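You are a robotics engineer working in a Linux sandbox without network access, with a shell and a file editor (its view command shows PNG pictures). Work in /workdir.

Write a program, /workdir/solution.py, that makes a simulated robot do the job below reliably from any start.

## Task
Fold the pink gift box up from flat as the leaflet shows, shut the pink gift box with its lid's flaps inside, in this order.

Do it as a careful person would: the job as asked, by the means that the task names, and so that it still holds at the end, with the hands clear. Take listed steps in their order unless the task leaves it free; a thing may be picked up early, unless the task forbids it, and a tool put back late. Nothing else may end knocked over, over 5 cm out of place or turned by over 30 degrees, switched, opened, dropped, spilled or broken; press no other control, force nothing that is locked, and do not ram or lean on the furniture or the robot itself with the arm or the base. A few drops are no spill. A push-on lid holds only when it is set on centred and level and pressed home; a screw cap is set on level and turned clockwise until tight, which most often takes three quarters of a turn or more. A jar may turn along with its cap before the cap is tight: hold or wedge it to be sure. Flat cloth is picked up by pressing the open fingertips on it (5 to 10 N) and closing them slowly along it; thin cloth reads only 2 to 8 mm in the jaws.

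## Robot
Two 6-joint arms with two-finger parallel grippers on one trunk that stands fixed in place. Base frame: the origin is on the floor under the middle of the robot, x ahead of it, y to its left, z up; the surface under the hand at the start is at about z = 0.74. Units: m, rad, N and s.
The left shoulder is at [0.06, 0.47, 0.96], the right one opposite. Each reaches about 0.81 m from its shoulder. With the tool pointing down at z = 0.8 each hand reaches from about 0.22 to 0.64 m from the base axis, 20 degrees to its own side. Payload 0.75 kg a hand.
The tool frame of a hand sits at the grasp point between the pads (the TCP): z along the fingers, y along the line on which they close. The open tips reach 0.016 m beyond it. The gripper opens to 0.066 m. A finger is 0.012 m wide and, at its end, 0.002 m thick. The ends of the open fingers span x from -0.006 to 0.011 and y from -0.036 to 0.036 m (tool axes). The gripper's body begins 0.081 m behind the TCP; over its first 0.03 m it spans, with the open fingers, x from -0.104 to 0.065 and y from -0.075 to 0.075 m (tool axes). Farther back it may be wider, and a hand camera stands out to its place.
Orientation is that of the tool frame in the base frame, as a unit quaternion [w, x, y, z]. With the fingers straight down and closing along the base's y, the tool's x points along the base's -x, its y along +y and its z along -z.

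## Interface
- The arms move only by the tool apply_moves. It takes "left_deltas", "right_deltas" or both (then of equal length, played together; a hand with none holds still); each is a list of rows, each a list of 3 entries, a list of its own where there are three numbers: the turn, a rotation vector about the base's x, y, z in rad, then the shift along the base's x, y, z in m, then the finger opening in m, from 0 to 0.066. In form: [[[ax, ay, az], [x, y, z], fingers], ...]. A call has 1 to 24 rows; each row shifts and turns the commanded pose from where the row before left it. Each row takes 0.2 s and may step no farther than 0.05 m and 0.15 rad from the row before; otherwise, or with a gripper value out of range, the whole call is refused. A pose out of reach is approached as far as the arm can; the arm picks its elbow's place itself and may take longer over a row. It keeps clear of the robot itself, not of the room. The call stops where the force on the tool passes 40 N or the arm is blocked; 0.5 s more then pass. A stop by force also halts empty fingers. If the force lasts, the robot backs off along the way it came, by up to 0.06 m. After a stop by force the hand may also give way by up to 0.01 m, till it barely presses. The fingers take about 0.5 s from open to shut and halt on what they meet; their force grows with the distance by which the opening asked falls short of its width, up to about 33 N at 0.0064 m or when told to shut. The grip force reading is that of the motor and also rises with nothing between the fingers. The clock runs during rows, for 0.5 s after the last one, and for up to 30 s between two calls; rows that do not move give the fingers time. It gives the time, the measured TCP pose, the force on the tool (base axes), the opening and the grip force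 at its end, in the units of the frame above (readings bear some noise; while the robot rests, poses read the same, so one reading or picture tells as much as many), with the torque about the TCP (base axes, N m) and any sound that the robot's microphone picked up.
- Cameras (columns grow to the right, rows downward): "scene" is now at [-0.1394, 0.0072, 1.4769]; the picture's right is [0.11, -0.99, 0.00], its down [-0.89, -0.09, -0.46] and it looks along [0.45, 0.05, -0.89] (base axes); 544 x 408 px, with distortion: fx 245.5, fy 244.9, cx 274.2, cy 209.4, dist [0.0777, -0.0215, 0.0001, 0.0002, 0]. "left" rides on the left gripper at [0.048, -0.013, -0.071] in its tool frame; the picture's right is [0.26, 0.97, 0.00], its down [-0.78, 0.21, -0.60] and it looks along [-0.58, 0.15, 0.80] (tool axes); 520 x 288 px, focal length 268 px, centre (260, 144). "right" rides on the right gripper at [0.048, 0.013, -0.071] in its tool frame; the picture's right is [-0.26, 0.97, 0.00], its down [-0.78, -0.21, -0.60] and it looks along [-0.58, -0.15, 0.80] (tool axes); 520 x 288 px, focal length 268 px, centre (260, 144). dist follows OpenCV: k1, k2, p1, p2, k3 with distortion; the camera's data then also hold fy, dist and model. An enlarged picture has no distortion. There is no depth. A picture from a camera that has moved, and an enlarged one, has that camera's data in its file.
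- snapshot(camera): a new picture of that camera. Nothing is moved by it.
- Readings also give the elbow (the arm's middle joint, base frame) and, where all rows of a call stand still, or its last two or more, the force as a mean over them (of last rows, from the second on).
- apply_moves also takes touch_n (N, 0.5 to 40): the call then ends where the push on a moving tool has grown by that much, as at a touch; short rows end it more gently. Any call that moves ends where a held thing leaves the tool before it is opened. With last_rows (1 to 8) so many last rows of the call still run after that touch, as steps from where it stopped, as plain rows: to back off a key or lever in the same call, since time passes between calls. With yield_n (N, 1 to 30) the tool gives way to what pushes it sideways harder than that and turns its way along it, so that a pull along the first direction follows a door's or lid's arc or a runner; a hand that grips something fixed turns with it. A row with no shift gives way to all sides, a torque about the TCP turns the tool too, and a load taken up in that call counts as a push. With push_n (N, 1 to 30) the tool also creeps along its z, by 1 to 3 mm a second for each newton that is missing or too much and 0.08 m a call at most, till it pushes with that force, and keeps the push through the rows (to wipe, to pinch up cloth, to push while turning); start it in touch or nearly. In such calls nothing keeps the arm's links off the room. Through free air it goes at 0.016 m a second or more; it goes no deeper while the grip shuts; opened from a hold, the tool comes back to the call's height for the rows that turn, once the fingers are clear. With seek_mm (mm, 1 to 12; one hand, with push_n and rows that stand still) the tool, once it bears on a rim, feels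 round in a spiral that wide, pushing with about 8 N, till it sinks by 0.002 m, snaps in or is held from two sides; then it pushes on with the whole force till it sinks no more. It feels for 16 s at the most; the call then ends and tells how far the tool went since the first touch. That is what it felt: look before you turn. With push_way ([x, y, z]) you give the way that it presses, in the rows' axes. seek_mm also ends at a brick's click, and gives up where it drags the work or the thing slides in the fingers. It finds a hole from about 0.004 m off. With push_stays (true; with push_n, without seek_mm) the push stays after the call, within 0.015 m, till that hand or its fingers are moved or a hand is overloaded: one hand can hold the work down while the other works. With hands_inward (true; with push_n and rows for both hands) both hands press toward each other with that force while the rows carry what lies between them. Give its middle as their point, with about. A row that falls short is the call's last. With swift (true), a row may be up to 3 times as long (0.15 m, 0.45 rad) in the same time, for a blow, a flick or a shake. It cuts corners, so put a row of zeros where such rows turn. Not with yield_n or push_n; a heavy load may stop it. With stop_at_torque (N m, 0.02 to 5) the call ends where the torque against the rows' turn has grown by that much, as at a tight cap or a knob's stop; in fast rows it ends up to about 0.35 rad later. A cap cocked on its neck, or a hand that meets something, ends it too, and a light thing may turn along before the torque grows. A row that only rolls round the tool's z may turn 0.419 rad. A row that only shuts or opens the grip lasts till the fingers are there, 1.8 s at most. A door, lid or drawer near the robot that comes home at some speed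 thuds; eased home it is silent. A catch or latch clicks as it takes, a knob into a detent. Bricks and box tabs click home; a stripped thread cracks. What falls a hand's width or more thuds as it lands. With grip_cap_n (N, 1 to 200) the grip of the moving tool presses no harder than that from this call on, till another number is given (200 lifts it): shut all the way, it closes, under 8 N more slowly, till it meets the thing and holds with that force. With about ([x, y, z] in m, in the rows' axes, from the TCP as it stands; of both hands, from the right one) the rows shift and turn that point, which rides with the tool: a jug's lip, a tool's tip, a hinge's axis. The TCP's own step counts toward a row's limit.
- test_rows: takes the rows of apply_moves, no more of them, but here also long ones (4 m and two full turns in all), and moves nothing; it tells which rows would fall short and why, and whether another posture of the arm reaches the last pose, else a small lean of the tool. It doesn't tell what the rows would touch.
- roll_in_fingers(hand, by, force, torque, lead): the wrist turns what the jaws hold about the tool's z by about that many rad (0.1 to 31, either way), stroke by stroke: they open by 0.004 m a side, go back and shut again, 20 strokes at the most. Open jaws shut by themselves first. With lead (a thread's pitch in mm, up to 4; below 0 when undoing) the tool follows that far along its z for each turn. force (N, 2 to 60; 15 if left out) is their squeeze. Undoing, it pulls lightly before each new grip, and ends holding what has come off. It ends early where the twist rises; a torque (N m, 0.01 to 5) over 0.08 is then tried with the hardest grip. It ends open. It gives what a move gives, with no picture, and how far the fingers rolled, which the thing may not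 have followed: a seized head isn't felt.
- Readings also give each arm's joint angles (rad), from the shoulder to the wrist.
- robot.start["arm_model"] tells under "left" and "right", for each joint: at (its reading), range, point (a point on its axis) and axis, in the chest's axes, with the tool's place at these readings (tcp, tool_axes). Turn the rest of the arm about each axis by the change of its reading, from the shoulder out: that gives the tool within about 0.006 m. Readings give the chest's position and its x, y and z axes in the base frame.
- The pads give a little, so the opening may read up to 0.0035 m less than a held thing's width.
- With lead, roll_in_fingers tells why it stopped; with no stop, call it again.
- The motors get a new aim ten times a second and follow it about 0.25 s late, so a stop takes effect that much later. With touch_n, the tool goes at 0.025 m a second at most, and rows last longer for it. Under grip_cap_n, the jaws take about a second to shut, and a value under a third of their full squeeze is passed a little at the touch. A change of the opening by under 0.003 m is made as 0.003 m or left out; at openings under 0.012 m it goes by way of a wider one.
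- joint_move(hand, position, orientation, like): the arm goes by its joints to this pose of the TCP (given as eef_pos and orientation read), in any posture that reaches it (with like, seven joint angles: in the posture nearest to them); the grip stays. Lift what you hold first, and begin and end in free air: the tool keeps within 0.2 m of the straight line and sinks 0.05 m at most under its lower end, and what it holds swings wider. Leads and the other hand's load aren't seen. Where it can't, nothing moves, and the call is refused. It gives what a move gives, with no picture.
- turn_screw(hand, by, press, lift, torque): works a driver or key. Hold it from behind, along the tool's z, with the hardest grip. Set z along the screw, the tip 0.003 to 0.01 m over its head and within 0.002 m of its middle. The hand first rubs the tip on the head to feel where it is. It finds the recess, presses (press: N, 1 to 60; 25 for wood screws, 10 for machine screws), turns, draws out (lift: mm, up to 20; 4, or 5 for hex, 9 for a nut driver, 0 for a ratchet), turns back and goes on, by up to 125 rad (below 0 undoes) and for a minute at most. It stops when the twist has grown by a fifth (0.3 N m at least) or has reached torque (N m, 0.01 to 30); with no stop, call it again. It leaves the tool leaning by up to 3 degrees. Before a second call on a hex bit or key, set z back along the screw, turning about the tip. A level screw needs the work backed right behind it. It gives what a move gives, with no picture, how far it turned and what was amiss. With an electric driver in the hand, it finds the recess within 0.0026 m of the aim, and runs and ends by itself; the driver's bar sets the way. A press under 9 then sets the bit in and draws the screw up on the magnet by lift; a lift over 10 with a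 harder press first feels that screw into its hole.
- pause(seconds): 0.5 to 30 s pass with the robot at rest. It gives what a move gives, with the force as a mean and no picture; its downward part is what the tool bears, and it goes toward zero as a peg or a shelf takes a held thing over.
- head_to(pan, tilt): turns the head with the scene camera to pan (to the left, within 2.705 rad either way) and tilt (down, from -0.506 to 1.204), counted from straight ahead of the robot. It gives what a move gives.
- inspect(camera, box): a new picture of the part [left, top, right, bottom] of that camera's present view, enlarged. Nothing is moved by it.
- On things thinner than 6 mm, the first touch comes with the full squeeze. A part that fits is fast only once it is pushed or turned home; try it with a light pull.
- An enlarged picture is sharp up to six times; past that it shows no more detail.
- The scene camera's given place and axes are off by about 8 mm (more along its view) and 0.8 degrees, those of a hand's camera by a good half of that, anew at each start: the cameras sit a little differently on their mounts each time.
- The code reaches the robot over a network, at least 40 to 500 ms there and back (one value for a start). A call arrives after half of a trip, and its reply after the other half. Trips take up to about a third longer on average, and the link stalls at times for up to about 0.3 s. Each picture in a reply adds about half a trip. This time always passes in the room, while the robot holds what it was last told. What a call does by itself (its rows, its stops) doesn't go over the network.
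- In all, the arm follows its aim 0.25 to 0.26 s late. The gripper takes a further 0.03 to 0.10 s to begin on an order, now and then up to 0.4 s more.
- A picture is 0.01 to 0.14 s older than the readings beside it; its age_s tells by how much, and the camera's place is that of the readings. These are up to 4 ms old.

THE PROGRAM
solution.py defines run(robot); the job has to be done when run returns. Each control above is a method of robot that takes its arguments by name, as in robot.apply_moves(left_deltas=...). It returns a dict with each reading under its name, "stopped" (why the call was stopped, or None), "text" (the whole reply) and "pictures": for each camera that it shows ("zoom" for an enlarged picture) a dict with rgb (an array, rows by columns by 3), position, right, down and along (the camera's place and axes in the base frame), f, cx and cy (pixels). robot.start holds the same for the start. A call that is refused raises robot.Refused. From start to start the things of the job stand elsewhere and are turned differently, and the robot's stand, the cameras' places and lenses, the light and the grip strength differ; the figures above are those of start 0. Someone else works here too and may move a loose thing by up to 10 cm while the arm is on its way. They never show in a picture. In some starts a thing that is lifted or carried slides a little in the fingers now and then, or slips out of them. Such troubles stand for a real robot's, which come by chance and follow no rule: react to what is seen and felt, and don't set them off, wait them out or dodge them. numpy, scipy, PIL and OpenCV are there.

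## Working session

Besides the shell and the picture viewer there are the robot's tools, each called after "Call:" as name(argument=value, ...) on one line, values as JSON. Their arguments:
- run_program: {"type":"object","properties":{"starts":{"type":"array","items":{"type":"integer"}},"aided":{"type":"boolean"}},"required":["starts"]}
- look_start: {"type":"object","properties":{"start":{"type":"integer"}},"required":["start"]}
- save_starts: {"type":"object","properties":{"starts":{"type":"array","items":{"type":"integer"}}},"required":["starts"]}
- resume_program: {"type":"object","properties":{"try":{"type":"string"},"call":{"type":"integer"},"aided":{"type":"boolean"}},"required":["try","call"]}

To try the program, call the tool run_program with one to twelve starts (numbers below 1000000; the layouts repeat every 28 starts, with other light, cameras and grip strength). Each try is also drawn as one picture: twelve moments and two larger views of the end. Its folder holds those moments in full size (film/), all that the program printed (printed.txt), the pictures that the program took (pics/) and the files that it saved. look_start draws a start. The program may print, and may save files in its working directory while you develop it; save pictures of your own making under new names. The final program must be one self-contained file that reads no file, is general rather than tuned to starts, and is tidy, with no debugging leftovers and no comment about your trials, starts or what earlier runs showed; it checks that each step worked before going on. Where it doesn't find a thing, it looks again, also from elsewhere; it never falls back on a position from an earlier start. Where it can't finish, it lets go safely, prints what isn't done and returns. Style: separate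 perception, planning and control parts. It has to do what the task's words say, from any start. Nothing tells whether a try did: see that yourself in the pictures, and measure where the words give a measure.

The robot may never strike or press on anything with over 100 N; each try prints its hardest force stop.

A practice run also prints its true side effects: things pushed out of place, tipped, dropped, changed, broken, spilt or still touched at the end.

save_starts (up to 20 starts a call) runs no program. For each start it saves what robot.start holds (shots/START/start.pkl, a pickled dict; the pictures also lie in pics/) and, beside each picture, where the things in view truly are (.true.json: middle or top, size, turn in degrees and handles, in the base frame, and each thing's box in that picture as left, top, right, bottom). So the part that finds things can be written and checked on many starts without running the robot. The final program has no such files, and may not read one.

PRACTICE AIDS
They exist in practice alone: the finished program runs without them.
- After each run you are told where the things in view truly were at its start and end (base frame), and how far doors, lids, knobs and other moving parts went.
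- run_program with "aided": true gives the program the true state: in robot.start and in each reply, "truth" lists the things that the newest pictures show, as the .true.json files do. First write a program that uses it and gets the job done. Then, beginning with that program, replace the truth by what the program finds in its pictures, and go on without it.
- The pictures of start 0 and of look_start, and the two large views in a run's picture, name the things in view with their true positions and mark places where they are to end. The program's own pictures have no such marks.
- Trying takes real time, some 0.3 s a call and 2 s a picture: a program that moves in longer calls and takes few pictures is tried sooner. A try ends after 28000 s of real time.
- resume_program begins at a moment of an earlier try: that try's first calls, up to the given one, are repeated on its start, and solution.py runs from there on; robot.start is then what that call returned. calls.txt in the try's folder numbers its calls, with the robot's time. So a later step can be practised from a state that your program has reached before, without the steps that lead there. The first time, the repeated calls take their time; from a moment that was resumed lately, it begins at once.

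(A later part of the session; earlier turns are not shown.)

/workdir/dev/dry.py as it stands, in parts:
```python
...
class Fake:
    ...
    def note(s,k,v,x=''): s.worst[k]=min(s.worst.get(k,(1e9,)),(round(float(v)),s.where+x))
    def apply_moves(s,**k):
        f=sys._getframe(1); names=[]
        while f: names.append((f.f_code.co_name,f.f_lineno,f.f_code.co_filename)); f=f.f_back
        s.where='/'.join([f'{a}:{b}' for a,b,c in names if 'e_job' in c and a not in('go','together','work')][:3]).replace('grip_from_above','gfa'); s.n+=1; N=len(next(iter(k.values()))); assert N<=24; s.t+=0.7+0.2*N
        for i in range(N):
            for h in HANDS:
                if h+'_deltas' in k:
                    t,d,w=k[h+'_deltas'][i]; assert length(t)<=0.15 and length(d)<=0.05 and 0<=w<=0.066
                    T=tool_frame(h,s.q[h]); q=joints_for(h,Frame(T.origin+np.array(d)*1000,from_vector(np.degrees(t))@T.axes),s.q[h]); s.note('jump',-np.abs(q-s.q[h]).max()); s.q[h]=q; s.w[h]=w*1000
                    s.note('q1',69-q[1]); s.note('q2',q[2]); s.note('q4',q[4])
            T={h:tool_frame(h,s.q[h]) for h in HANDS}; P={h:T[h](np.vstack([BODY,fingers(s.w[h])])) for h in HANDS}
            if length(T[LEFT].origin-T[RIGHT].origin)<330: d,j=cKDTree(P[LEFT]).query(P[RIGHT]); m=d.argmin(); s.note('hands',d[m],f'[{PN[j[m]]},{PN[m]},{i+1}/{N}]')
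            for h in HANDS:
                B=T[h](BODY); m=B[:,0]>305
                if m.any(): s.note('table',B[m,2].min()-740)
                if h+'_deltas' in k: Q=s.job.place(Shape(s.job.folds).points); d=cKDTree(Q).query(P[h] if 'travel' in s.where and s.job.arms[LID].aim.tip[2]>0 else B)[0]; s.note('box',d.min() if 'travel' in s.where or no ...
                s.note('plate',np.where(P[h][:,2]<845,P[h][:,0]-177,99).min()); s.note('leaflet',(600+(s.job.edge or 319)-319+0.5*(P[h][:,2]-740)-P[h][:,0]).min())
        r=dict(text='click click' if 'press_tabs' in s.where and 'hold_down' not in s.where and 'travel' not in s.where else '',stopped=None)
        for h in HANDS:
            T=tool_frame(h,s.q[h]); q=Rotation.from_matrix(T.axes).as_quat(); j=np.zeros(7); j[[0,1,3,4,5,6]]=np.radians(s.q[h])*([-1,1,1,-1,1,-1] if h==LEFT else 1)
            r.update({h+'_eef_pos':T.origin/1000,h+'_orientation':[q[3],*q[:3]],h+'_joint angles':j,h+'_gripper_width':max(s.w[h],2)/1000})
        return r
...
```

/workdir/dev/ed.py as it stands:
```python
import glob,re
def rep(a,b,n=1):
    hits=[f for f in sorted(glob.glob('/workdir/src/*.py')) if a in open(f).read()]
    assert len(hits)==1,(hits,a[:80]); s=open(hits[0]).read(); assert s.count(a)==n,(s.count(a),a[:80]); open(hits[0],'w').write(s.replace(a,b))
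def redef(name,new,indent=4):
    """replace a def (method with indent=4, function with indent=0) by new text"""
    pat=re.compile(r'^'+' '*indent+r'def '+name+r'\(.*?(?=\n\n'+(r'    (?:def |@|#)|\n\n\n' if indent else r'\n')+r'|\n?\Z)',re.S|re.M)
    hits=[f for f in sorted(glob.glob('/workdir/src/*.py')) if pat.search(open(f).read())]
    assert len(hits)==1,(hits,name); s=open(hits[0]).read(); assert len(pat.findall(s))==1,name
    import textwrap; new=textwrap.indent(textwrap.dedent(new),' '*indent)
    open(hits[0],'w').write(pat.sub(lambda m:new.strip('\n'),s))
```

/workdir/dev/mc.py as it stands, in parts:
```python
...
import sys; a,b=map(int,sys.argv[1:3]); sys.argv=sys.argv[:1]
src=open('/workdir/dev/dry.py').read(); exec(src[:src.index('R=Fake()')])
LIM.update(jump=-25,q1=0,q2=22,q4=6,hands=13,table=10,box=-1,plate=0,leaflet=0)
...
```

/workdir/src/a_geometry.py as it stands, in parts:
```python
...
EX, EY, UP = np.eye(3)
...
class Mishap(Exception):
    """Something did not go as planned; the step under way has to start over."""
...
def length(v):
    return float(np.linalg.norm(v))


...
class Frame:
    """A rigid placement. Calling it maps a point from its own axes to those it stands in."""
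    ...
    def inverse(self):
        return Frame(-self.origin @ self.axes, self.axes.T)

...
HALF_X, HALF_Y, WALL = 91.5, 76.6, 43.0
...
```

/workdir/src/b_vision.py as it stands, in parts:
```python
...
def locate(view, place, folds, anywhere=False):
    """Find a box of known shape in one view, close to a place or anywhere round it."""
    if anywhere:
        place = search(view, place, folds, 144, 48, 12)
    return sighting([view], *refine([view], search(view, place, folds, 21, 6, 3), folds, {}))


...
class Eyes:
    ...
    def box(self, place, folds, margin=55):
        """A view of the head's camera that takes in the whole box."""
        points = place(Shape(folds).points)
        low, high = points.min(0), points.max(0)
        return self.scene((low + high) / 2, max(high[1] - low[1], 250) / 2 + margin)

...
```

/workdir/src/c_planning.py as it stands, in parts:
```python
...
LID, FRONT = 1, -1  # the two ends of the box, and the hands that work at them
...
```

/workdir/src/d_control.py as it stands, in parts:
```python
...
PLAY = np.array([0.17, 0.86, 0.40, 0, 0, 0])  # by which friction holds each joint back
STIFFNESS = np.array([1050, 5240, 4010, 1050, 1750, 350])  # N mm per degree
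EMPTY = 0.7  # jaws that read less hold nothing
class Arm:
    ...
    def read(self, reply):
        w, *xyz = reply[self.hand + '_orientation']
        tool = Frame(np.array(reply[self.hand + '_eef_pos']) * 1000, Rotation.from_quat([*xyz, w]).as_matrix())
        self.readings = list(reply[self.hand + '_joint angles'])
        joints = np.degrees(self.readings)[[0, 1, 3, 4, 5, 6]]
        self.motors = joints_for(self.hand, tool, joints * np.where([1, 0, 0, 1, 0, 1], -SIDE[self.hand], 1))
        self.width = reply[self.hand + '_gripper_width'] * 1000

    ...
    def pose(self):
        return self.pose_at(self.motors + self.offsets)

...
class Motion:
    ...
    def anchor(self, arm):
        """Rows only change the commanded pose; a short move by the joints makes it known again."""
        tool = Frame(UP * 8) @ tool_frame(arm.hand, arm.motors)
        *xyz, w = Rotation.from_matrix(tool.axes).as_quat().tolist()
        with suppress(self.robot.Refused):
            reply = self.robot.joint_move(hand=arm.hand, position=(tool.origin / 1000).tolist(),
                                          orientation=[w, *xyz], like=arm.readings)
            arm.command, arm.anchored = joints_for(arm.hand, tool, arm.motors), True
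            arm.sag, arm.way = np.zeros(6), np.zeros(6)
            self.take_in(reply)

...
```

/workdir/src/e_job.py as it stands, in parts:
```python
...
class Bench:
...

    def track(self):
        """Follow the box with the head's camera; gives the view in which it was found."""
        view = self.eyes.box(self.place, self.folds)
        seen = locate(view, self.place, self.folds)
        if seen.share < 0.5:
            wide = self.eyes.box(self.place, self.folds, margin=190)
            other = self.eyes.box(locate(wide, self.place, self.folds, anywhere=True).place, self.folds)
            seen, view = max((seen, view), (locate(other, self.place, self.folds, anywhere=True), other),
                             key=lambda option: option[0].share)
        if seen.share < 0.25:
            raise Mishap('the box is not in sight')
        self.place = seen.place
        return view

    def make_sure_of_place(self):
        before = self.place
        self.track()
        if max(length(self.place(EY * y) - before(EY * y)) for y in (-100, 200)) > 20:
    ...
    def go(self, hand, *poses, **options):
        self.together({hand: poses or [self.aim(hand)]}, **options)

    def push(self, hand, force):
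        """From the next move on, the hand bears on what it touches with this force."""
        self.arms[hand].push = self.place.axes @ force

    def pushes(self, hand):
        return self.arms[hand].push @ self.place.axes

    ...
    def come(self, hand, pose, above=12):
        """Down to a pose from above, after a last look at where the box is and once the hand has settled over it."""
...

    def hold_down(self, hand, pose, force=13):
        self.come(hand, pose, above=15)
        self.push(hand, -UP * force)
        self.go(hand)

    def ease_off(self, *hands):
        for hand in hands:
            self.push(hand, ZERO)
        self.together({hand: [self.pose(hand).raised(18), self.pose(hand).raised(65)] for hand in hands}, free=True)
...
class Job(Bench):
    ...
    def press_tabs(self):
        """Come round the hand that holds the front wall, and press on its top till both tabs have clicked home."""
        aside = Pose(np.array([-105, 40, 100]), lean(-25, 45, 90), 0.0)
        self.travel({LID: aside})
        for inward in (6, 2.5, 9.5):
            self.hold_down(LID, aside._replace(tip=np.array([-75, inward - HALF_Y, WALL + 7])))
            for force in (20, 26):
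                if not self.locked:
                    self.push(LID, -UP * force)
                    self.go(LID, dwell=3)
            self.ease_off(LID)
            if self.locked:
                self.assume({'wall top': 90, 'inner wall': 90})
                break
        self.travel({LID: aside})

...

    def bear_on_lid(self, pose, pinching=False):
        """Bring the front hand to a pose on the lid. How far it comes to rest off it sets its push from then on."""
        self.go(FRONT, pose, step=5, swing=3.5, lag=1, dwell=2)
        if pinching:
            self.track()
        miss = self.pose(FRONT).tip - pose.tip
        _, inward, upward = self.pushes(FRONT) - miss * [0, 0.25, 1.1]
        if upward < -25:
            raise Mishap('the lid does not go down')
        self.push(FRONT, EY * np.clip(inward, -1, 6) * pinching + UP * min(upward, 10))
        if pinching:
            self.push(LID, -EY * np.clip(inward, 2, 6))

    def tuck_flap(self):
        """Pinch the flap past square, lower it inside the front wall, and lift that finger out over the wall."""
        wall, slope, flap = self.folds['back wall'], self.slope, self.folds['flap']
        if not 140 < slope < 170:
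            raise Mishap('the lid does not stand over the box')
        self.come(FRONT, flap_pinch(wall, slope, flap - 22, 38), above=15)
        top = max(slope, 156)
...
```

```bash
cd /workdir; python3 - <<'E'
exec(open('/workdir/dev/ed.py').read())
rep("""STIFFNESS = np.array""","""USUAL_SAG = np.array([0, 0.8, 0.6, 0, 0, 0])
STIFFNESS = np.array""")
rep("arm.sag, arm.way = np.zeros(6), np.zeros(6)","arm.sag, arm.way = USUAL_SAG, np.zeros(6)")
redef('track','''
def track(self):
    """Follow the box with the head's camera; gives the view in which it was found."""
    view = self.eyes.box(self.place, self.folds)
    options = [(locate(view, self.place, self.folds), view)]
    if options[0][0].share < 0.5:
        wide = self.eyes.box(self.place, self.folds, margin=190)
        for folds in (self.folds, self.last_read):
            rough = locate(wide, self.place, folds, anywhere=True).place
            view = self.eyes.box(rough, folds)
            options += [(locate(view, rough, folds, anywhere), view) for anywhere in (False, True)]
    seen, view = max(options, key=lambda option: option[0].share)
    if seen.share < 0.25:
        raise Mishap('the box is not in sight')
    self.place = seen.place
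    return view
''')
redef('hold_down','''
def hold_down(self, hand, pose, force=13):
    self.come(hand, pose, above=15)
    self.push(hand, -UP * force)
    self.go(hand)
    if length(self.pose(hand).tip - pose.tip) > 16:
        raise Mishap('the fingers slid off the card')
''')
rep("""            self.hold_down(LID, aside._replace(tip=np.array([-75, inward - HALF_Y, WALL + 7])))
            for force in (20, 26):
""","""            self.come(LID, aside._replace(tip=np.array([-75, inward - HALF_Y, WALL + 7])), above=15)
            for force in (13, 20, 26):
""")
redef('bear_on_lid','''
def bear_on_lid(self, pose, pinching=False):
    """Bring the front hand to a pose on the lid. How far it comes to rest off it sets its push from then on.

    While the box is pinched between the hands they follow it along Y only, so that they keep it from turning.
    """
    self.go(FRONT, pose, step=5, swing=3.5, lag=1, dwell=2)
    if pinching:
        before = self.place
        self.track()
        self.place = before @ Frame(before.inverse()(self.place.origin) * EY)
    miss = self.pose(FRONT).tip - pose.tip
    _, inward, upward = self.pushes(FRONT) - miss * [0, 0.25, 1.1]
    if upward < -25:
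        raise Mishap('the lid does not go down')
    self.push(FRONT, EY * np.clip(inward, -1, 6) * pinching + UP * min(upward, 10))
    if pinching:
        self.push(LID, -EY * np.clip(inward, 2, 6))
''')
E
python3 - <<'E'
s=open('/workdir/dev/dry.py').read()
s=s.replace("    def apply_moves(s,**k):","    def joint_move(s,**k): raise ValueError\n    def apply_moves(s,**k):")
open('/workdir/dev/dry.py','w').write(s)
E
python3 dev/dry.py 2>&1 | tail -22; dev/mk
```

```text
rolling the front wall in | box=2@travel:157/come:161/bend_front_over:438[lfinger]
raising the wings | q4=15@come:167/take:323/start_pair:362
calls 397 t 824
```

```bash
cd /workdir; python3 - <<'E'
exec(open('/workdir/dev/ed.py').read())
redef('track','''
def track(self):
    """Follow the box with the head's camera; gives the view in which it was found."""
    view = self.eyes.box(self.place, self.folds)
    seen = locate(view, self.place, self.folds)
    if seen.share < 0.5:
        other, other_view = self.look_round()
        if other.share > seen.share + 0.05:
            seen, view = other, other_view
    if seen.share < 0.25:
        raise Mishap('the box is not in sight')
    self.place = seen.place
    return view

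def look_round(self):
    """Seek the box farther off, in the shape that it should have and in the one that it last had."""
    wide, options = self.eyes.box(self.place, self.folds, margin=190), []
    for folds in (self.folds, self.last_read):
        rough = locate(wide, self.place, folds, anywhere=True).place
        view = self.eyes.box(rough, folds)
        options += [(locate(view, rough, folds, anywhere), view) for anywhere in (False, True)]
    return max(options, key=lambda option: option[0].share)
''')
E
dev/mk
```

```text
(no output)
```

Call:
run_program(starts=[45,31,34,30,39,41,43,38,47,46,37,40], aided=true)

```text
start 45: the program ran to its end; ended at 1046 s after 587 calls; force stops 0; side effects: none; picture: runs/086_start45/film.png
truly, at the start (base frame, m): pink gift box middle [0.453, 0.046, 0.741], turned -170.0 degrees; pink gift box right back ear middle [0.359, -0.07, 0.741], turned to 0.0 degrees (shut 90.0, open 0.0); pink gift box right lid wing middle [0.386, -0.163, 0.741], turned to 0.0 degrees (shut 90.0, open 0.0); pink gift box right side middle [0.342, 0.026, 0.741], turned to 0.0 degrees (shut 90.0, open 0.0); pink gift box lid middle [0.487, -0.142, 0.741], turned to 0.0 degrees (shut 90.0, open 0.0); pink gift box back wall middle [0.471, -0.05, 0.741], turned to -0.0 degrees (shut 90.0, open 0.0); pink gift box inner wall middle [0.427, 0.192, 0.741], turned to -0.0 degrees (shut 90.0, open 0.0); pink gift box wall top middle [0.431, 0.168, 0.741], turned to -0.0 degrees (shut 90.0, open 0.0); pink gift box front wall middle [0.436, 0.143, 0.741], turned to -0.0 degrees (shut 90.0, open 0.0); pink gift box lid flap middle [0.503, -0.229, 0.741], turned to 0.0 degrees (shut 90.0, open 0.0); pink gift box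 right front ear middle [0.324, 0.125, 0.741], turned to 0.0 degrees (shut 90.0, open 0.0); pink gift box left front ear middle [0.546, 0.165, 0.741], turned to -0.0 degrees (shut 90.0, open 0.0); pink gift box left lid wing middle [0.589, -0.126, 0.741], turned to 0.0 degrees (shut 90.0, open 0.0); pink gift box left back ear middle [0.581, -0.03, 0.741], turned to 0.0 degrees (shut 90.0, open 0.0); pink gift box left side middle [0.564, 0.066, 0.741], turned to 0.0 degrees (shut 90.0, open 0.0); leaflet middle [0.712, 0.114, 0.873], turned -93.0 degrees
truly, at the end (base frame, m): pink gift box middle [0.417, -0.013, 0.741], turned -180.0 degrees; pink gift box wall top middle [0.417, 0.061, 0.784], turned to 91.8 degrees (shut 90.0, open 0.0); pink gift box front wall middle [0.417, 0.064, 0.763], turned to 89.3 degrees (shut 90.0, open 0.0); pink gift box right front ear middle [0.352, 0.06, 0.763], turned to 89.5 degrees (shut 90.0, open 0.0); pink gift box inner wall middle [0.417, 0.057, 0.763], turned to 87.2 degrees (shut 90.0, open 0.0); pink gift box lid flap middle [0.417, 0.052, 0.763], turned to 85.0 degrees (shut 90.0, open 0.0); pink gift box back wall middle [0.417, -0.091, 0.763], turned to 87.2 degrees (shut 90.0, open 0.0); pink gift box right back ear middle [0.35, -0.086, 0.763], turned to 89.3 degrees (shut 90.0, open 0.0); pink gift box lid middle [0.417, -0.02, 0.782], turned to 94.5 degrees (shut 90.0, open 0.0); pink gift box right side middle [0.325, -0.013, 0.763], turned to 89.4 degrees (shut 90.0, open 0.0); pink gift box right lid wing middle [0.332, -0.018, 0.766], turned to 97.9 degrees (shut 90.0, open 0.0); pink gift box left lid wing middle [0.502, -0.017, 0.766], turned to 98.4 degrees (shut 90.0, open 0.0); pink gift box left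 side middle [0.509, -0.013, 0.763], turned to 89.4 degrees (shut 90.0, open 0.0); leaflet middle [0.712, 0.114, 0.873], turned -93.0 degrees; blue vent cap middle [0.495, 0.56, 0.748], turned -90.0 degrees; refill bottle middle [0.585, 0.56, 0.767], turned -90.0 degrees
truly, parts that move: pink gift box right back ear turns from 90 (shut) to 0 (open) degrees: 0 at the start, 0 to 150.4 on the way, 89.3 at the end; pink gift box right lid wing turns from 90 (shut) to 0 (open) degrees: 0 at the start, -1.5 to 172 on the way, 97.9 at the end; pink gift box right side turns from 90 (shut) to 0 (open) degrees: 0 at the start, 0 to 134.1 on the way, 89.4 at the end; pink gift box lid turns from 90 (shut) to 0 (open) degrees: 0 at the start, -1.7 to 94.5 on the way, 94.5 at the end; pink gift box back wall turns from 90 (shut) to 0 (open) degrees: -0 at the start, -1.9 to 90.6 on the way, 87.2 at the end; pink gift box inner wall turns from 90 (shut) to 0 (open) degrees: -0 at the start, -0 to 110.7 on the way, 87.2 at the end; pink gift box wall top turns from 90 (shut) to 0 (open) degrees: -0 at the start, -0.3 to 98.1 on the way, 91.8 at the end; pink gift box front wall turns from 90 (shut) to 0 (open) degrees: -0 at the start, -2.3 to 91.1 on the way, 89.3 at the end

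start 31: the program ran to its end; ended at 1221 s after 611 calls; force stops 0; side effects: none; picture: runs/086_start31/film.png
truly, at the start (base frame, m): pink gift box middle [0.467, -0.048, 0.741], turned 0.0 degrees; pink gift box left front ear middle [0.355, -0.149, 0.741], turned to -0.0 degrees (shut 90.0, open 0.0); pink gift box inner wall middle [0.468, -0.196, 0.741], turned to 0.0 degrees (shut 90.0, open 0.0); pink gift box left back ear middle [0.354, 0.049, 0.741], turned to 0.0 degrees (shut 90.0, open 0.0); pink gift box wall top middle [0.468, -0.171, 0.741], turned to -0.0 degrees (shut 90.0, open 0.0); pink gift box front wall middle [0.468, -0.146, 0.741], turned to -0.0 degrees (shut 90.0, open 0.0); pink gift box left lid wing middle [0.363, 0.145, 0.741], turned to 0.0 degrees (shut 90.0, open 0.0); pink gift box left side middle [0.354, -0.049, 0.741], turned to 0.0 degrees (shut 90.0, open 0.0); pink gift box back wall middle [0.467, 0.05, 0.741], turned to -0.0 degrees (shut 90.0, open 0.0); pink gift box lid middle [0.466, 0.143, 0.741], turned to 0.0 degrees (shut 90.0, open 0.0); pink gift box right front ear middle [0.581, -0.148, 0.741], turned to -0.0 degrees (shut 90.0, open 0.0); pink gift box lid flap middle [0.466, 0.232, 0.741], turned to 0.0 degrees (shut 90.0, open 0.0); pink gift box right side middle [0.581, -0.047, 0.741], turned to 0.0 degrees (shut 90.0, open 0.0); pink gift box right back ear middle [0.58, 0.05, 0.741], turned to 0.0 degrees (shut 90.0, open 0.0); pink gift box right lid wing middle [0.57, 0.147, 0.741], turned to 0.0 degrees (shut 90.0, open 0.0)
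truly, at the end (base frame, m): pink gift box middle [0.416, 0.011, 0.741], turned -1.0 degrees; pink gift box wall top middle [0.414, -0.063, 0.785], turned to 90.1 degrees (shut 90.0, open 0.0); pink gift box front wall middle [0.414, -0.066, 0.763], turned to 89.3 degrees (shut 90.0, open 0.0); pink gift box inner wall middle [0.414, -0.059, 0.763], turned to 89.0 degrees (shut 90.0, open 0.0); pink gift box lid flap middle [0.414, -0.055, 0.763], turned to 85.2 degrees (shut 90.0, open 0.0); pink gift box back wall middle [0.417, 0.088, 0.763], turned to 87.4 degrees (shut 90.0, open 0.0); pink gift box left back ear middle [0.35, 0.086, 0.763], turned to 89.6 degrees (shut 90.0, open 0.0); pink gift box lid middle [0.416, 0.018, 0.782], turned to 94.4 degrees (shut 90.0, open 0.0); pink gift box left side middle [0.324, 0.013, 0.763], turned to 89.4 degrees (shut 90.0, open 0.0); pink gift box left lid wing middle [0.331, 0.017, 0.766], turned to 98.5 degrees (shut 90.0, open 0.0); pink gift box right lid wing middle [0.5, 0.013, 0.766], turned to 99.2 degrees (shut 90.0, open 0.0); pink gift box right side middle [0.507, 0.009, 0.763], turned to 89.4 degrees (shut 90.0, open 0.0); blue vent cap middle [0.495, 0.51, 0.748], turned -90.0 degrees; refill bottle middle [0.585, 0.51, 0.767], turned -90.0 degrees; leaflet middle [0.737, 0.015, 0.873], turned -88.0 degrees; parts block middle [0.53, 0.61, 0.763], turned -90.0 degrees
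truly, parts that move: pink gift box left front ear turns from 90 (shut) to 0 (open) degrees: -0 at the start, -0.6 to 150.3 on the way, 89.5 at the end; pink gift box inner wall turns from 90 (shut) to 0 (open) degrees: 0 at the start, 0 to 111.6 on the way, 89 at the end; pink gift box left back ear turns from 90 (shut) to 0 (open) degrees: 0 at the start, 0 to 151.9 on the way, 89.6 at the end; pink gift box wall top turns from 90 (shut) to 0 (open) degrees: -0 at the start, -0.2 to 98.4 on the way, 90.1 at the end; pink gift box front wall turns from 90 (shut) to 0 (open) degrees: -0 at the start, -2.3 to 91.5 on the way, 89.3 at the end; pink gift box left lid wing turns from 90 (shut) to 0 (open) degrees: 0 at the start, -1.5 to 172 on the way, 98.5 at the end; pink gift box left side turns from 90 (shut) to 0 (open) degrees: 0 at the start, 0 to 133.4 on the way, 89.4 at the end; pink gift box back wall turns from 90 (shut) to 0 (open) degrees: -0 at the start, -2 to 90.6 on the way, 87.4 at the end

start 34: the program ran to its end; ended at 917 s after 478 calls; force stops 0; side effects: none; picture: runs/086_start34/film.png
truly, at the start (base frame, m): pink gift box middle [0.472, -0.111, 0.741], turned -1.0 degrees; pink gift box left front ear middle [0.357, -0.209, 0.741], turned to -0.0 degrees (shut 90.0, open 0.0); pink gift box left lid wing middle [0.372, 0.085, 0.741], turned to 0.0 degrees (shut 90.0, open 0.0); pink gift box left back ear middle [0.36, -0.011, 0.741], turned to 0.0 degrees (shut 90.0, open 0.0); pink gift box wall top middle [0.469, -0.234, 0.741], turned to -0.0 degrees (shut 90.0, open 0.0); pink gift box front wall middle [0.47, -0.209, 0.741], turned to -0.0 degrees (shut 90.0, open 0.0); pink gift box inner wall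 middle [0.469, -0.258, 0.741], turned to 0.0 degrees (shut 90.0, open 0.0); pink gift box left side middle [0.358, -0.109, 0.741], turned to 0.0 degrees (shut 90.0, open 0.0); pink gift box lid middle [0.475, 0.08, 0.741], turned to 0.0 degrees (shut 90.0, open 0.0); pink gift box back wall middle [0.473, -0.013, 0.741], turned to -0.0 degrees (shut 90.0, open 0.0); pink gift box right front ear middle [0.583, -0.213, 0.741], turned to -0.0 degrees (shut 90.0, open 0.0); pink gift box lid flap middle [0.477, 0.169, 0.741], turned to 0.0 degrees (shut 90.0, open 0.0); pink gift box right side middle [0.585, -0.113, 0.741], turned to 0.0 degrees (shut 90.0, open 0.0); pink gift box right lid wing middle [0.578, 0.081, 0.741], turned to 0.0 degrees (shut 90.0, open 0.0); pink gift box right back ear middle [0.586, -0.015, 0.741], turned to 0.0 degrees (shut 90.0, open 0.0)
truly, at the end (base frame, m): pink gift box middle [0.421, -0.007, 0.742], turned 9.0 degrees; pink gift box lid middle [0.392, 0.182, 0.741], turned to 0.1 degrees (shut 90.0, open 0.0); pink gift box left back ear middle [0.337, 0.058, 0.768], turned to 82.0 degrees (shut 90.0, open 0.0); pink gift box back wall middle [0.406, 0.09, 0.742], turned to -0.1 degrees (shut 90.0, open 0.0); pink gift box right back ear middle [0.482, 0.081, 0.768], turned to 80.0 degrees (shut 90.0, open 0.0); pink gift box left lid wing middle [0.29, 0.169, 0.742], turned to 0.4 degrees (shut 90.0, open 0.0); pink gift box lid flap middle [0.379, 0.27, 0.742], turned to 0.6 degrees (shut 90.0, open 0.0); pink gift box right lid wing middle [0.494, 0.201, 0.742], turned to 0.9 degrees (shut 90.0, open 0.0); pink gift box wall top middle [0.437, -0.109, 0.779], turned to 40.6 degrees (shut 90.0, open 0.0); pink gift box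 left side middle [0.326, -0.022, 0.762], turned to 75.2 degrees (shut 90.0, open 0.0); pink gift box inner wall middle [0.434, -0.089, 0.79], turned to 65.5 degrees (shut 90.0, open 0.0); pink gift box left front ear middle [0.363, -0.093, 0.769], turned to 83.4 degrees (shut 90.0, open 0.0); pink gift box right side middle [0.517, 0.008, 0.763], turned to 75.7 degrees (shut 90.0, open 0.0); pink gift box front wall middle [0.435, -0.096, 0.759], turned to 51.9 degrees (shut 90.0, open 0.0); pink gift box right front ear middle [0.503, -0.072, 0.769], turned to 82.4 degrees (shut 90.0, open 0.0); leaflet middle [0.727, 0.0, 0.873], turned -90.0 degrees
truly, parts that move: pink gift box left front ear turns from 90 (shut) to 0 (open) degrees: -0 at the start, -0.3 to 149.3 on the way, 83.4 at the end; pink gift box left lid wing turns from 90 (shut) to 0 (open) degrees: 0 at the start, -1.4 to 0.5 on the way, 0.4 at the end; pink gift box left back ear turns from 90 (shut) to 0 (open) degrees: 0 at the start, 0 to 150.6 on the way, 82 at the end; pink gift box wall top turns from 90 (shut) to 0 (open) degrees: -0 at the start, -0.3 to 74.8 on the way, 40.6 at the end; pink gift box front wall turns from 90 (shut) to 0 (open) degrees: -0 at the start, -1.6 to 91.3 on the way, 51.9 at the end; pink gift box inner wall turns from 90 (shut) to 0 (open) degrees: 0 at the start, 0 to 115.5 on the way, 65.5 at the end; pink gift box left side turns from 90 (shut) to 0 (open) degrees: 0 at the start, 0 to 133.7 on the way, 75.2 at the end; pink gift box lid turns from 90 (shut) to 0 (open) degrees: 0 at the start, -0.4 to 10.9 on the way, 0.1 at the end
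While rolling the front wall in: the box has moved.
While rolling the front wall in: the box has moved.
While rolling the front wall in: the box has moved.

start 30: the program ran to its end; ended at 1070 s after 550 calls; force stops 0; side effects: none; picture: runs/086_start30/film.png
truly, at the start (base frame, m): pink gift box middle [0.483, -0.078, 0.741], turned -177.0 degrees; pink gift box right back ear middle [0.375, -0.182, 0.741], turned to 0.0 degrees (shut 90.0, open 0.0); pink gift box right lid wing middle [0.39, -0.278, 0.741], turned to 0.0 degrees (shut 90.0, open 0.0); pink gift box right front ear middle [0.364, 0.016, 0.741], turned to -0.0 degrees (shut 90.0, open 0.0); pink gift box right side middle [0.37, -0.084, 0.741], turned to 0.0 degrees (shut 90.0, open 0.0); pink gift box back wall middle [0.488, -0.176, 0.741], turned to -0.0 degrees (shut 90.0, open 0.0); pink gift box lid middle [0.493, -0.269, 0.741], turned to 0.0 degrees (shut 90.0, open 0.0); pink gift box inner wall middle [0.475, 0.069, 0.741], turned to 0.0 degrees (shut 90.0, open 0.0); pink gift box wall top middle [0.476, 0.045, 0.741], turned to -0.0 degrees (shut 90.0, open 0.0); pink gift box front wall middle [0.477, 0.02, 0.741], turned to -0.0 degrees (shut 90.0, open 0.0); pink gift box lid flap middle [0.498, -0.358, 0.741], turned to 0.0 degrees (shut 90.0, open 0.0); pink gift box left back ear middle [0.601, -0.17, 0.741], turned to 0.0 degrees (shut 90.0, open 0.0); pink gift box left lid wing middle [0.596, -0.267, 0.741], turned to 0.0 degrees (shut 90.0, open 0.0); pink gift box left side middle [0.596, -0.072, 0.741], turned to 0.0 degrees (shut 90.0, open 0.0); pink gift box left front ear middle [0.59, 0.028, 0.741], turned to -0.0 degrees (shut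 90.0, open 0.0); leaflet middle [0.725, -0.051, 0.873], turned -85.0 degrees
truly, at the end (base frame, m): pink gift box middle [0.415, -0.011, 0.741], turned -179.0 degrees; pink gift box wall top middle [0.414, 0.063, 0.784], turned to 91.8 degrees (shut 90.0, open 0.0); pink gift box front wall middle [0.414, 0.066, 0.763], turned to 89.3 degrees (shut 90.0, open 0.0); pink gift box right front ear middle [0.349, 0.061, 0.763], turned to 89.5 degrees (shut 90.0, open 0.0); pink gift box inner wall middle [0.414, 0.059, 0.763], turned to 87.3 degrees (shut 90.0, open 0.0); pink gift box lid flap middle [0.414, 0.055, 0.763], turned to 85.2 degrees (shut 90.0, open 0.0); pink gift box back wall middle [0.417, -0.088, 0.763], turned to 87.2 degrees (shut 90.0, open 0.0); pink gift box right back ear middle [0.35, -0.085, 0.763], turned to 89.3 degrees (shut 90.0, open 0.0); pink gift box lid middle [0.416, -0.018, 0.782], turned to 94.3 degrees (shut 90.0, open 0.0); pink gift box right side middle [0.324, -0.013, 0.763], turned to 89.4 degrees (shut 90.0, open 0.0); pink gift box right lid wing middle [0.331, -0.017, 0.766], turned to 98.2 degrees (shut 90.0, open 0.0); pink gift box left lid wing middle [0.5, -0.014, 0.766], turned to 98.5 degrees (shut 90.0, open 0.0); pink gift box left side middle [0.507, -0.009, 0.763], turned to 89.4 degrees (shut 90.0, open 0.0); blue vent cap middle [0.495, 0.51, 0.748], turned -90.0 degrees; leaflet middle [0.725, -0.051, 0.873], turned -85.0 degrees; refill bottle middle [0.585, 0.51, 0.767], turned -90.0 degrees
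truly, parts that move: pink gift box right back ear turns from 90 (shut) to 0 (open) degrees: 0 at the start, -0.1 to 152.9 on the way, 89.3 at the end; pink gift box right lid wing turns from 90 (shut) to 0 (open) degrees: 0 at the start, -1.4 to 172 on the way, 98.2 at the end; pink gift box right front ear turns from 90 (shut) to 0 (open) degrees: -0 at the start, -0.2 to 153.6 on the way, 89.5 at the end; pink gift box right side turns from 90 (shut) to 0 (open) degrees: 0 at the start, 0 to 134.2 on the way, 89.4 at the end; pink gift box back wall turns from 90 (shut) to 0 (open) degrees: -0 at the start, -4.1 to 90.6 on the way, 87.2 at the end; pink gift box lid turns from 90 (shut) to 0 (open) degrees: 0 at the start, -1.7 to 94.3 on the way, 94.3 at the end; pink gift box inner wall turns from 90 (shut) to 0 (open) degrees: 0 at the start, 0 to 111 on the way, 87.3 at the end; pink gift box wall top turns from 90 (shut) to 0 (open) degrees: -0 at the start, -0.2 to 98 on the way, 91.8 at the end

start 39: the program ran to its end; ended at 1088 s after 623 calls; force stops 0; side effects: none; picture: runs/086_start39/film.png
truly, at the start (base frame, m): pink gift box middle [0.431, -0.038, 0.741], turned 9.0 degrees; pink gift box left front ear middle [0.335, -0.155, 0.741], turned to -0.0 degrees (shut 90.0, open 0.0); pink gift box inner wall middle [0.454, -0.184, 0.741], turned to 0.0 degrees (shut 90.0, open 0.0); pink gift box wall top middle [0.45, -0.16, 0.741], turned to -0.0 degrees (shut 90.0, open 0.0); pink gift box front wall middle [0.446, -0.136, 0.741], turned to -0.0 degrees (shut 90.0, open 0.0); pink gift box left side middle [0.319, -0.056, 0.741], turned to 0.0 degrees (shut 90.0, open 0.0); pink gift box right front ear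 middle [0.558, -0.12, 0.741], turned to -0.0 degrees (shut 90.0, open 0.0); pink gift box left lid wing middle [0.299, 0.137, 0.741], turned to 0.0 degrees (shut 90.0, open 0.0); pink gift box left back ear middle [0.304, 0.041, 0.741], turned to 0.0 degrees (shut 90.0, open 0.0); pink gift box right side middle [0.543, -0.021, 0.741], turned to 0.0 degrees (shut 90.0, open 0.0); pink gift box back wall middle [0.416, 0.059, 0.741], turned to -0.0 degrees (shut 90.0, open 0.0); pink gift box lid middle [0.401, 0.151, 0.741], turned to 0.0 degrees (shut 90.0, open 0.0); pink gift box lid flap middle [0.388, 0.238, 0.741], turned to 0.0 degrees (shut 90.0, open 0.0); pink gift box right back ear middle [0.527, 0.075, 0.741], turned to 0.0 degrees (shut 90.0, open 0.0); pink gift box right lid wing middle [0.503, 0.169, 0.741], turned to 0.0 degrees (shut 90.0, open 0.0); leaflet middle [0.698, 0.027, 0.873], turned -90.0 degrees
truly, at the end (base frame, m): pink gift box middle [0.408, 0.008, 0.741], turned -1.0 degrees; pink gift box wall top middle [0.407, -0.065, 0.785], turned to 80.0 degrees (shut 90.0, open 0.0); pink gift box front wall middle [0.407, -0.069, 0.763], turned to 89.4 degrees (shut 90.0, open 0.0); pink gift box inner wall middle [0.407, -0.061, 0.765], turned to 98.9 degrees (shut 90.0, open 0.0); pink gift box left front ear middle [0.342, -0.064, 0.763], turned to 89.5 degrees (shut 90.0, open 0.0); pink gift box lid flap middle [0.407, -0.057, 0.764], turned to 85.6 degrees (shut 90.0, open 0.0); pink gift box back wall middle [0.409, 0.086, 0.763], turned to 87.2 degrees (shut 90.0, open 0.0); pink gift box left back ear middle [0.342, 0.083, 0.763], turned to 89.3 degrees (shut 90.0, open 0.0); pink gift box lid middle [0.408, 0.015, 0.783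], turned to 94.0 degrees (shut 90.0, open 0.0); pink gift box left lid wing middle [0.323, 0.014, 0.767], turned to 97.8 degrees (shut 90.0, open 0.0); pink gift box left side middle [0.316, 0.01, 0.763], turned to 89.4 degrees (shut 90.0, open 0.0); pink gift box right lid wing middle [0.493, 0.011, 0.767], turned to 98.7 degrees (shut 90.0, open 0.0); pink gift box right side middle [0.5, 0.007, 0.763], turned to 89.4 degrees (shut 90.0, open 0.0); blue vent cap middle [0.445, 0.56, 0.748], turned -90.0 degrees; refill bottle middle [0.535, 0.56, 0.767], turned -90.0 degrees; leaflet middle [0.698, 0.027, 0.873], turned -90.0 degrees
truly, parts that move: pink gift box left front ear turns from 90 (shut) to 0 (open) degrees: -0 at the start, -0.2 to 151.7 on the way, 89.5 at the end; pink gift box inner wall turns from 90 (shut) to 0 (open) degrees: 0 at the start, 0 to 113.9 on the way, 98.9 at the end; pink gift box wall top turns from 90 (shut) to 0 (open) degrees: -0 at the start, -0.4 to 80.7 on the way, 80 at the end; pink gift box front wall turns from 90 (shut) to 0 (open) degrees: -0 at the start, -0.9 to 91.4 on the way, 89.4 at the end; pink gift box left side turns from 90 (shut) to 0 (open) degrees: 0 at the start, 0 to 133.8 on the way, 89.4 at the end; pink gift box right front ear turns from 90 (shut) to 0 (open) degrees: -0 at the start, -1.1 to 150.9 on the way, 89.5 at the end; pink gift box left lid wing turns from 90 (shut) to 0 (open) degrees: 0 at the start, -0.1 to 172 on the way, 97.8 at the end; pink gift box left back ear turns from 90 (shut) to 0 (open) degrees: 0 at the start, 0 to 148.7 on the way, 89.3 at the end
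While rolling the front wall in: the box has moved.

start 41: the program ran to its end; ended at 1310 s after 630 calls; force stops 0; side effects: none; picture: runs/086_start41/film.png
truly, at the start (base frame, m): pink gift box middle [0.454, -0.03, 0.741], turned 18.0 degrees; pink gift box left front ear middle [0.377, -0.16, 0.741], turned to -0.0 degrees (shut 90.0, open 0.0); pink gift box left side middle [0.346, -0.065, 0.741], turned to 0.0 degrees (shut 90.0, open 0.0); pink gift box front wall middle [0.484, -0.123, 0.741], turned to -0.0 degrees (shut 90.0, open 0.0); pink gift box wall top middle [0.491, -0.147, 0.741], turned to 0.0 degrees (shut 90.0, open 0.0); pink gift box inner wall middle [0.499, -0.17, 0.741], turned to 0.0 degrees (shut 90.0, open 0.0); pink gift box left back ear middle [0.316, 0.028, 0.741], turned to 0.0 degrees (shut 90.0, open 0.0); pink gift box left lid wing middle [0.296, 0.123, 0.741], turned to 0.0 degrees (shut 90.0, open 0.0); pink gift box right front ear middle [0.592, -0.09, 0.741], turned to 0.0 degrees (shut 90.0, open 0.0); pink gift box back wall middle [0.423, 0.064, 0.741], turned to -0.0 degrees (shut 90.0, open 0.0); pink gift box lid middle [0.395, 0.152, 0.741], turned to 0.0 degrees (shut 90.0, open 0.0); pink gift box right side middle [0.561, 0.005, 0.741], turned to 0.0 degrees (shut 90.0, open 0.0); pink gift box lid flap middle [0.368, 0.237, 0.741], turned to 0.0 degrees (shut 90.0, open 0.0); pink gift box right lid wing middle [0.492, 0.187, 0.741], turned to 0.0 degrees (shut 90.0, open 0.0); pink gift box right back ear middle [0.531, 0.098, 0.741], turned to 0.0 degrees (shut 90.0, open 0.0); leaflet middle [0.745, 0.05, 0.873], turned -91.0 degrees
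truly, at the end (base frame, m): pink gift box middle [0.417, 0.004, 0.741], turned -2.0 degrees; pink gift box wall top middle [0.414, -0.07, 0.784], turned to 92.2 degrees (shut 90.0, open 0.0); pink gift box front wall middle [0.414, -0.073, 0.763], turned to 89.3 degrees (shut 90.0, open 0.0); pink gift box inner wall middle [0.414, -0.066, 0.763], turned to 86.9 degrees (shut 90.0, open 0.0); pink gift box lid flap middle [0.415, -0.062, 0.764], turned to 85.4 degrees (shut 90.0, open 0.0); pink gift box left back ear middle [0.353, 0.08, 0.763], turned to 89.3 degrees (shut 90.0, open 0.0); pink gift box back wall middle [0.42, 0.081, 0.763], turned to 87.2 degrees (shut 90.0, open 0.0); pink gift box lid middle [0.417, 0.011, 0.783], turned to 94.1 degrees (shut 90.0, open 0.0); pink gift box left lid wing middle [0.333, 0.011, 0.767], turned to 98.7 degrees (shut 90.0, open 0.0); pink gift box left side middle [0.325, 0.007, 0.763], turned to 89.3 degrees (shut 90.0, open 0.0); pink gift box right lid wing middle [0.502, 0.005, 0.767], turned to 98.8 degrees (shut 90.0, open 0.0); pink gift box right side middle [0.509, 0.0, 0.763], turned to 89.3 degrees (shut 90.0, open 0.0); blue vent cap middle [0.495, 0.56, 0.748], turned -90.0 degrees; refill bottle middle [0.585, 0.56, 0.767], turned -90.0 degrees; leaflet middle [0.745, 0.05, 0.873], turned -91.0 degrees
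truly, parts that move: pink gift box left front ear turns from 90 (shut) to 0 (open) degrees: -0 at the start, -0.2 to 152.3 on the way, 89.5 at the end; pink gift box left side turns from 90 (shut) to 0 (open) degrees: 0 at the start, 0 to 133.9 on the way, 89.3 at the end; pink gift box front wall turns from 90 (shut) to 0 (open) degrees: -0 at the start, -1.8 to 91.5 on the way, 89.3 at the end; pink gift box wall top turns from 90 (shut) to 0 (open) degrees: 0 at the start, -0.2 to 98.1 on the way, 92.2 at the end; pink gift box inner wall turns from 90 (shut) to 0 (open) degrees: 0 at the start, 0 to 112.2 on the way, 86.9 at the end; pink gift box left back ear turns from 90 (shut) to 0 (open) degrees: 0 at the start, 0 to 149.5 on the way, 89.3 at the end; pink gift box left lid wing turns from 90 (shut) to 0 (open) degrees: 0 at the start, -1.5 to 172 on the way, 98.7 at the end; pink gift box right front ear turns from 90 (shut) to 0 (open) degrees: 0 at the start, -1.2 to 149.3 on the way, 89.5 at the end
While rolling the front wall in: the box has moved.

start 43: the program ran to its end; ended at 979 s after 552 calls; force stops 0; side effects: none; picture: runs/086_start43/film.png
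truly, at the start (base frame, m): pink gift box middle [0.469, -0.045, 0.741], turned 12.0 degrees; pink gift box left front ear middle [0.379, -0.166, 0.741], turned to -0.0 degrees (shut 90.0, open 0.0); pink gift box left side middle [0.358, -0.068, 0.741], turned to 0.0 degrees (shut 90.0, open 0.0); pink gift box left back ear middle [0.339, 0.028, 0.741], turned to 0.0 degrees (shut 90.0, open 0.0); pink gift box left lid wing middle [0.329, 0.124, 0.741], turned to 0.0 degrees (shut 90.0, open 0.0); pink gift box front wall middle [0.489, -0.141, 0.741], turned to -0.0 degrees (shut 90.0, open 0.0); pink gift box wall top middle [0.494, -0.165, 0.741], turned to 0.0 degrees (shut 90.0, open 0.0); pink gift box inner wall middle [0.499, -0.189, 0.741], turned to 0.0 degrees (shut 90.0, open 0.0); pink gift box back wall middle [0.449, 0.051, 0.741], turned to -0.0 degrees (shut 90.0, open 0.0); pink gift box lid middle [0.43, 0.143, 0.741], turned to 0.0 degrees (shut 90.0, open 0.0); pink gift box lid flap middle [0.413, 0.229, 0.741], turned to 0.0 degrees (shut 90.0, open 0.0); pink gift box right front ear middle [0.6, -0.12, 0.741], turned to -0.0 degrees (shut 90.0, open 0.0); pink gift box right side middle [0.58, -0.022, 0.741], turned to 0.0 degrees (shut 90.0, open 0.0); pink gift box right lid wing middle [0.531, 0.166, 0.741], turned to 0.0 degrees (shut 90.0, open 0.0); pink gift box right back ear middle [0.56, 0.074, 0.741], turned to 0.0 degrees (shut 90.0, open 0.0)
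truly, at the end (base frame, m): pink gift box middle [0.414, 0.008, 0.741], turned 0.0 degrees; pink gift box wall top middle [0.415, -0.065, 0.785], turned to 88.1 degrees (shut 90.0, open 0.0); pink gift box front wall middle [0.415, -0.068, 0.763], turned to 89.3 degrees (shut 90.0, open 0.0); pink gift box left front ear middle [0.35, -0.065, 0.763], turned to 89.5 degrees (shut 90.0, open 0.0); pink gift box inner wall middle [0.415, -0.061, 0.764], turned to 91.0 degrees (shut 90.0, open 0.0); pink gift box lid flap middle [0.415, -0.057, 0.765], turned to 85.7 degrees (shut 90.0, open 0.0); pink gift box back wall middle [0.414, 0.086, 0.763], turned to 87.2 degrees (shut 90.0, open 0.0); pink gift box left back ear middle [0.346, 0.081, 0.763], turned to 89.4 degrees (shut 90.0, open 0.0); pink gift box lid middle [0.414, 0.016, 0.783], turned to 93.9 degrees (shut 90.0, open 0.0); pink gift box left lid wing middle [0.329, 0.012, 0.767], turned to 97.9 degrees (shut 90.0, open 0.0); pink gift box left side middle [0.322, 0.008, 0.763], turned to 89.2 degrees (shut 90.0, open 0.0); pink gift box right lid wing middle [0.499, 0.014, 0.767], turned to 97.6 degrees (shut 90.0, open 0.0); pink gift box right side middle [0.506, 0.009, 0.763], turned to 89.2 degrees (shut 90.0, open 0.0); blue vent cap middle [0.495, 0.56, 0.748], turned -90.0 degrees; refill bottle middle [0.585, 0.56, 0.767], turned -90.0 degrees; leaflet middle [0.74, 0.032, 0.873], turned -89.0 degrees
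truly, parts that move: pink gift box left front ear turns from 90 (shut) to 0 (open) degrees: -0 at the start, -0.2 to 152.6 on the way, 89.5 at the end; pink gift box left side turns from 90 (shut) to 0 (open) degrees: 0 at the start, 0 to 133.4 on the way, 89.2 at the end; pink gift box left back ear turns from 90 (shut) to 0 (open) degrees: 0 at the start, 0 to 153.1 on the way, 89.4 at the end; pink gift box left lid wing turns from 90 (shut) to 0 (open) degrees: 0 at the start, -1.5 to 172 on the way, 97.9 at the end; pink gift box front wall turns from 90 (shut) to 0 (open) degrees: -0 at the start, -2 to 91.5 on the way, 89.3 at the end; pink gift box wall top turns from 90 (shut) to 0 (open) degrees: 0 at the start, -0.2 to 98.1 on the way, 88.1 at the end; pink gift box inner wall turns from 90 (shut) to 0 (open) degrees: 0 at the start, 0 to 111.5 on the way, 91 at the end; pink gift box back wall turns from 90 (shut) to 0 (open) degrees: -0 at the start, -3 to 90.6 on the way, 87.2 at the end

start 38: the program ran to its end; ended at 1406 s after 784 calls; force stops 0; side effects: none; picture: runs/086_start38/film.png
truly, at the start (base frame, m): pink gift box middle [0.463, -0.047, 0.741], turned 21.0 degrees; pink gift box lid middle [0.396, 0.132, 0.741], turned to 0.0 degrees (shut 90.0, open 0.0); pink gift box lid flap middle [0.364, 0.215, 0.741], turned to 0.0 degrees (shut 90.0, open 0.0); pink gift box left lid wing middle [0.298, 0.098, 0.741], turned to 0.0 degrees (shut 90.0, open 0.0); pink gift box right lid wing middle [0.491, 0.171, 0.741], turned to 0.0 degrees (shut 90.0, open 0.0); pink gift box back wall middle [0.429, 0.045, 0.741], turned to -0.0 degrees (shut 90.0, open 0.0); pink gift box left front ear middle [0.393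, -0.181, 0.741], turned to -0.0 degrees (shut 90.0, open 0.0); pink gift box left back ear middle [0.323, 0.005, 0.741], turned to 0.0 degrees (shut 90.0, open 0.0); pink gift box right back ear middle [0.534, 0.084, 0.741], turned to 0.0 degrees (shut 90.0, open 0.0); pink gift box left side middle [0.357, -0.087, 0.741], turned to 0.0 degrees (shut 90.0, open 0.0); pink gift box wall top middle [0.507, -0.162, 0.741], turned to 0.0 degrees (shut 90.0, open 0.0); pink gift box inner wall middle [0.515, -0.185, 0.741], turned to 0.0 degrees (shut 90.0, open 0.0); pink gift box front wall middle [0.498, -0.139, 0.741], turned to -0.0 degrees (shut 90.0, open 0.0); pink gift box right side middle [0.569, -0.007, 0.741], turned to 0.0 degrees (shut 90.0, open 0.0); pink gift box right front ear middle [0.604, -0.101, 0.741], turned to 0.0 degrees (shut 90.0, open 0.0); leaflet middle [0.744, 0.035, 0.873], turned -92.0 degrees
truly, at the end (base frame, m): pink gift box middle [0.419, 0.005, 0.741], turned 0.0 degrees; pink gift box wall top middle [0.419, -0.068, 0.784], turned to 92.6 degrees (shut 90.0, open 0.0); pink gift box front wall middle [0.419, -0.071, 0.763], turned to 89.3 degrees (shut 90.0, open 0.0); pink gift box inner wall middle [0.419, -0.064, 0.763], turned to 86.4 degrees (shut 90.0, open 0.0); pink gift box lid flap middle [0.419, -0.06, 0.764], turned to 85.6 degrees (shut 90.0, open 0.0); pink gift box back wall middle [0.418, 0.083, 0.763], turned to 87.2 degrees (shut 90.0, open 0.0); pink gift box left back ear middle [0.351, 0.079, 0.763], turned to 89.3 degrees (shut 90.0, open 0.0); pink gift box lid middle [0.419, 0.012, 0.783], turned to 94.0 degrees (shut 90.0, open 0.0); pink gift box left side middle [0.327, 0.005, 0.763], turned to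 89.4 degrees (shut 90.0, open 0.0); pink gift box left lid wing middle [0.334, 0.01, 0.767], turned to 97.8 degrees (shut 90.0, open 0.0); pink gift box right lid wing middle [0.503, 0.01, 0.767], turned to 98.3 degrees (shut 90.0, open 0.0); pink gift box right side middle [0.511, 0.006, 0.763], turned to 89.4 degrees (shut 90.0, open 0.0); blue vent cap middle [0.495, 0.56, 0.748], turned -90.0 degrees; refill bottle middle [0.585, 0.56, 0.767], turned -90.0 degrees; leaflet middle [0.744, 0.035, 0.873], turned -92.0 degrees
truly, parts that move: pink gift box lid turns from 90 (shut) to 0 (open) degrees: 0 at the start, -1.6 to 94 on the way, 94 at the end; pink gift box lid flap turns from 90 (shut) to 0 (open) degrees: 0 at the start, 0 to 118.4 on the way, 85.6 at the end; pink gift box left lid wing turns from 90 (shut) to 0 (open) degrees: 0 at the start, -1.5 to 172 on the way, 97.8 at the end; pink gift box right lid wing turns from 90 (shut) to 0 (open) degrees: 0 at the start, 0 to 172 on the way, 98.3 at the end; pink gift box back wall turns from 90 (shut) to 0 (open) degrees: -0 at the start, -1.8 to 90.6 on the way, 87.2 at the end; pink gift box left front ear turns from 90 (shut) to 0 (open) degrees: -0 at the start, -0.1 to 150.7 on the way, 89.5 at the end; pink gift box left back ear turns from 90 (shut) to 0 (open) degrees: 0 at the start, 0 to 151.3 on the way, 89.3 at the end; pink gift box right back ear turns from 90 (shut) to 0 (open) degrees: 0 at the start, -1.2 to 147.4 on the way, 89.3 at the end
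While rolling the front wall in: the box has moved.
While rolling the front wall in: the box has moved.
While rolling the front wall in: the box has moved.

start 47: the program ran to its end; ended at 1147 s after 546 calls; force stops 0; side effects: none; picture: runs/086_start47/film.png
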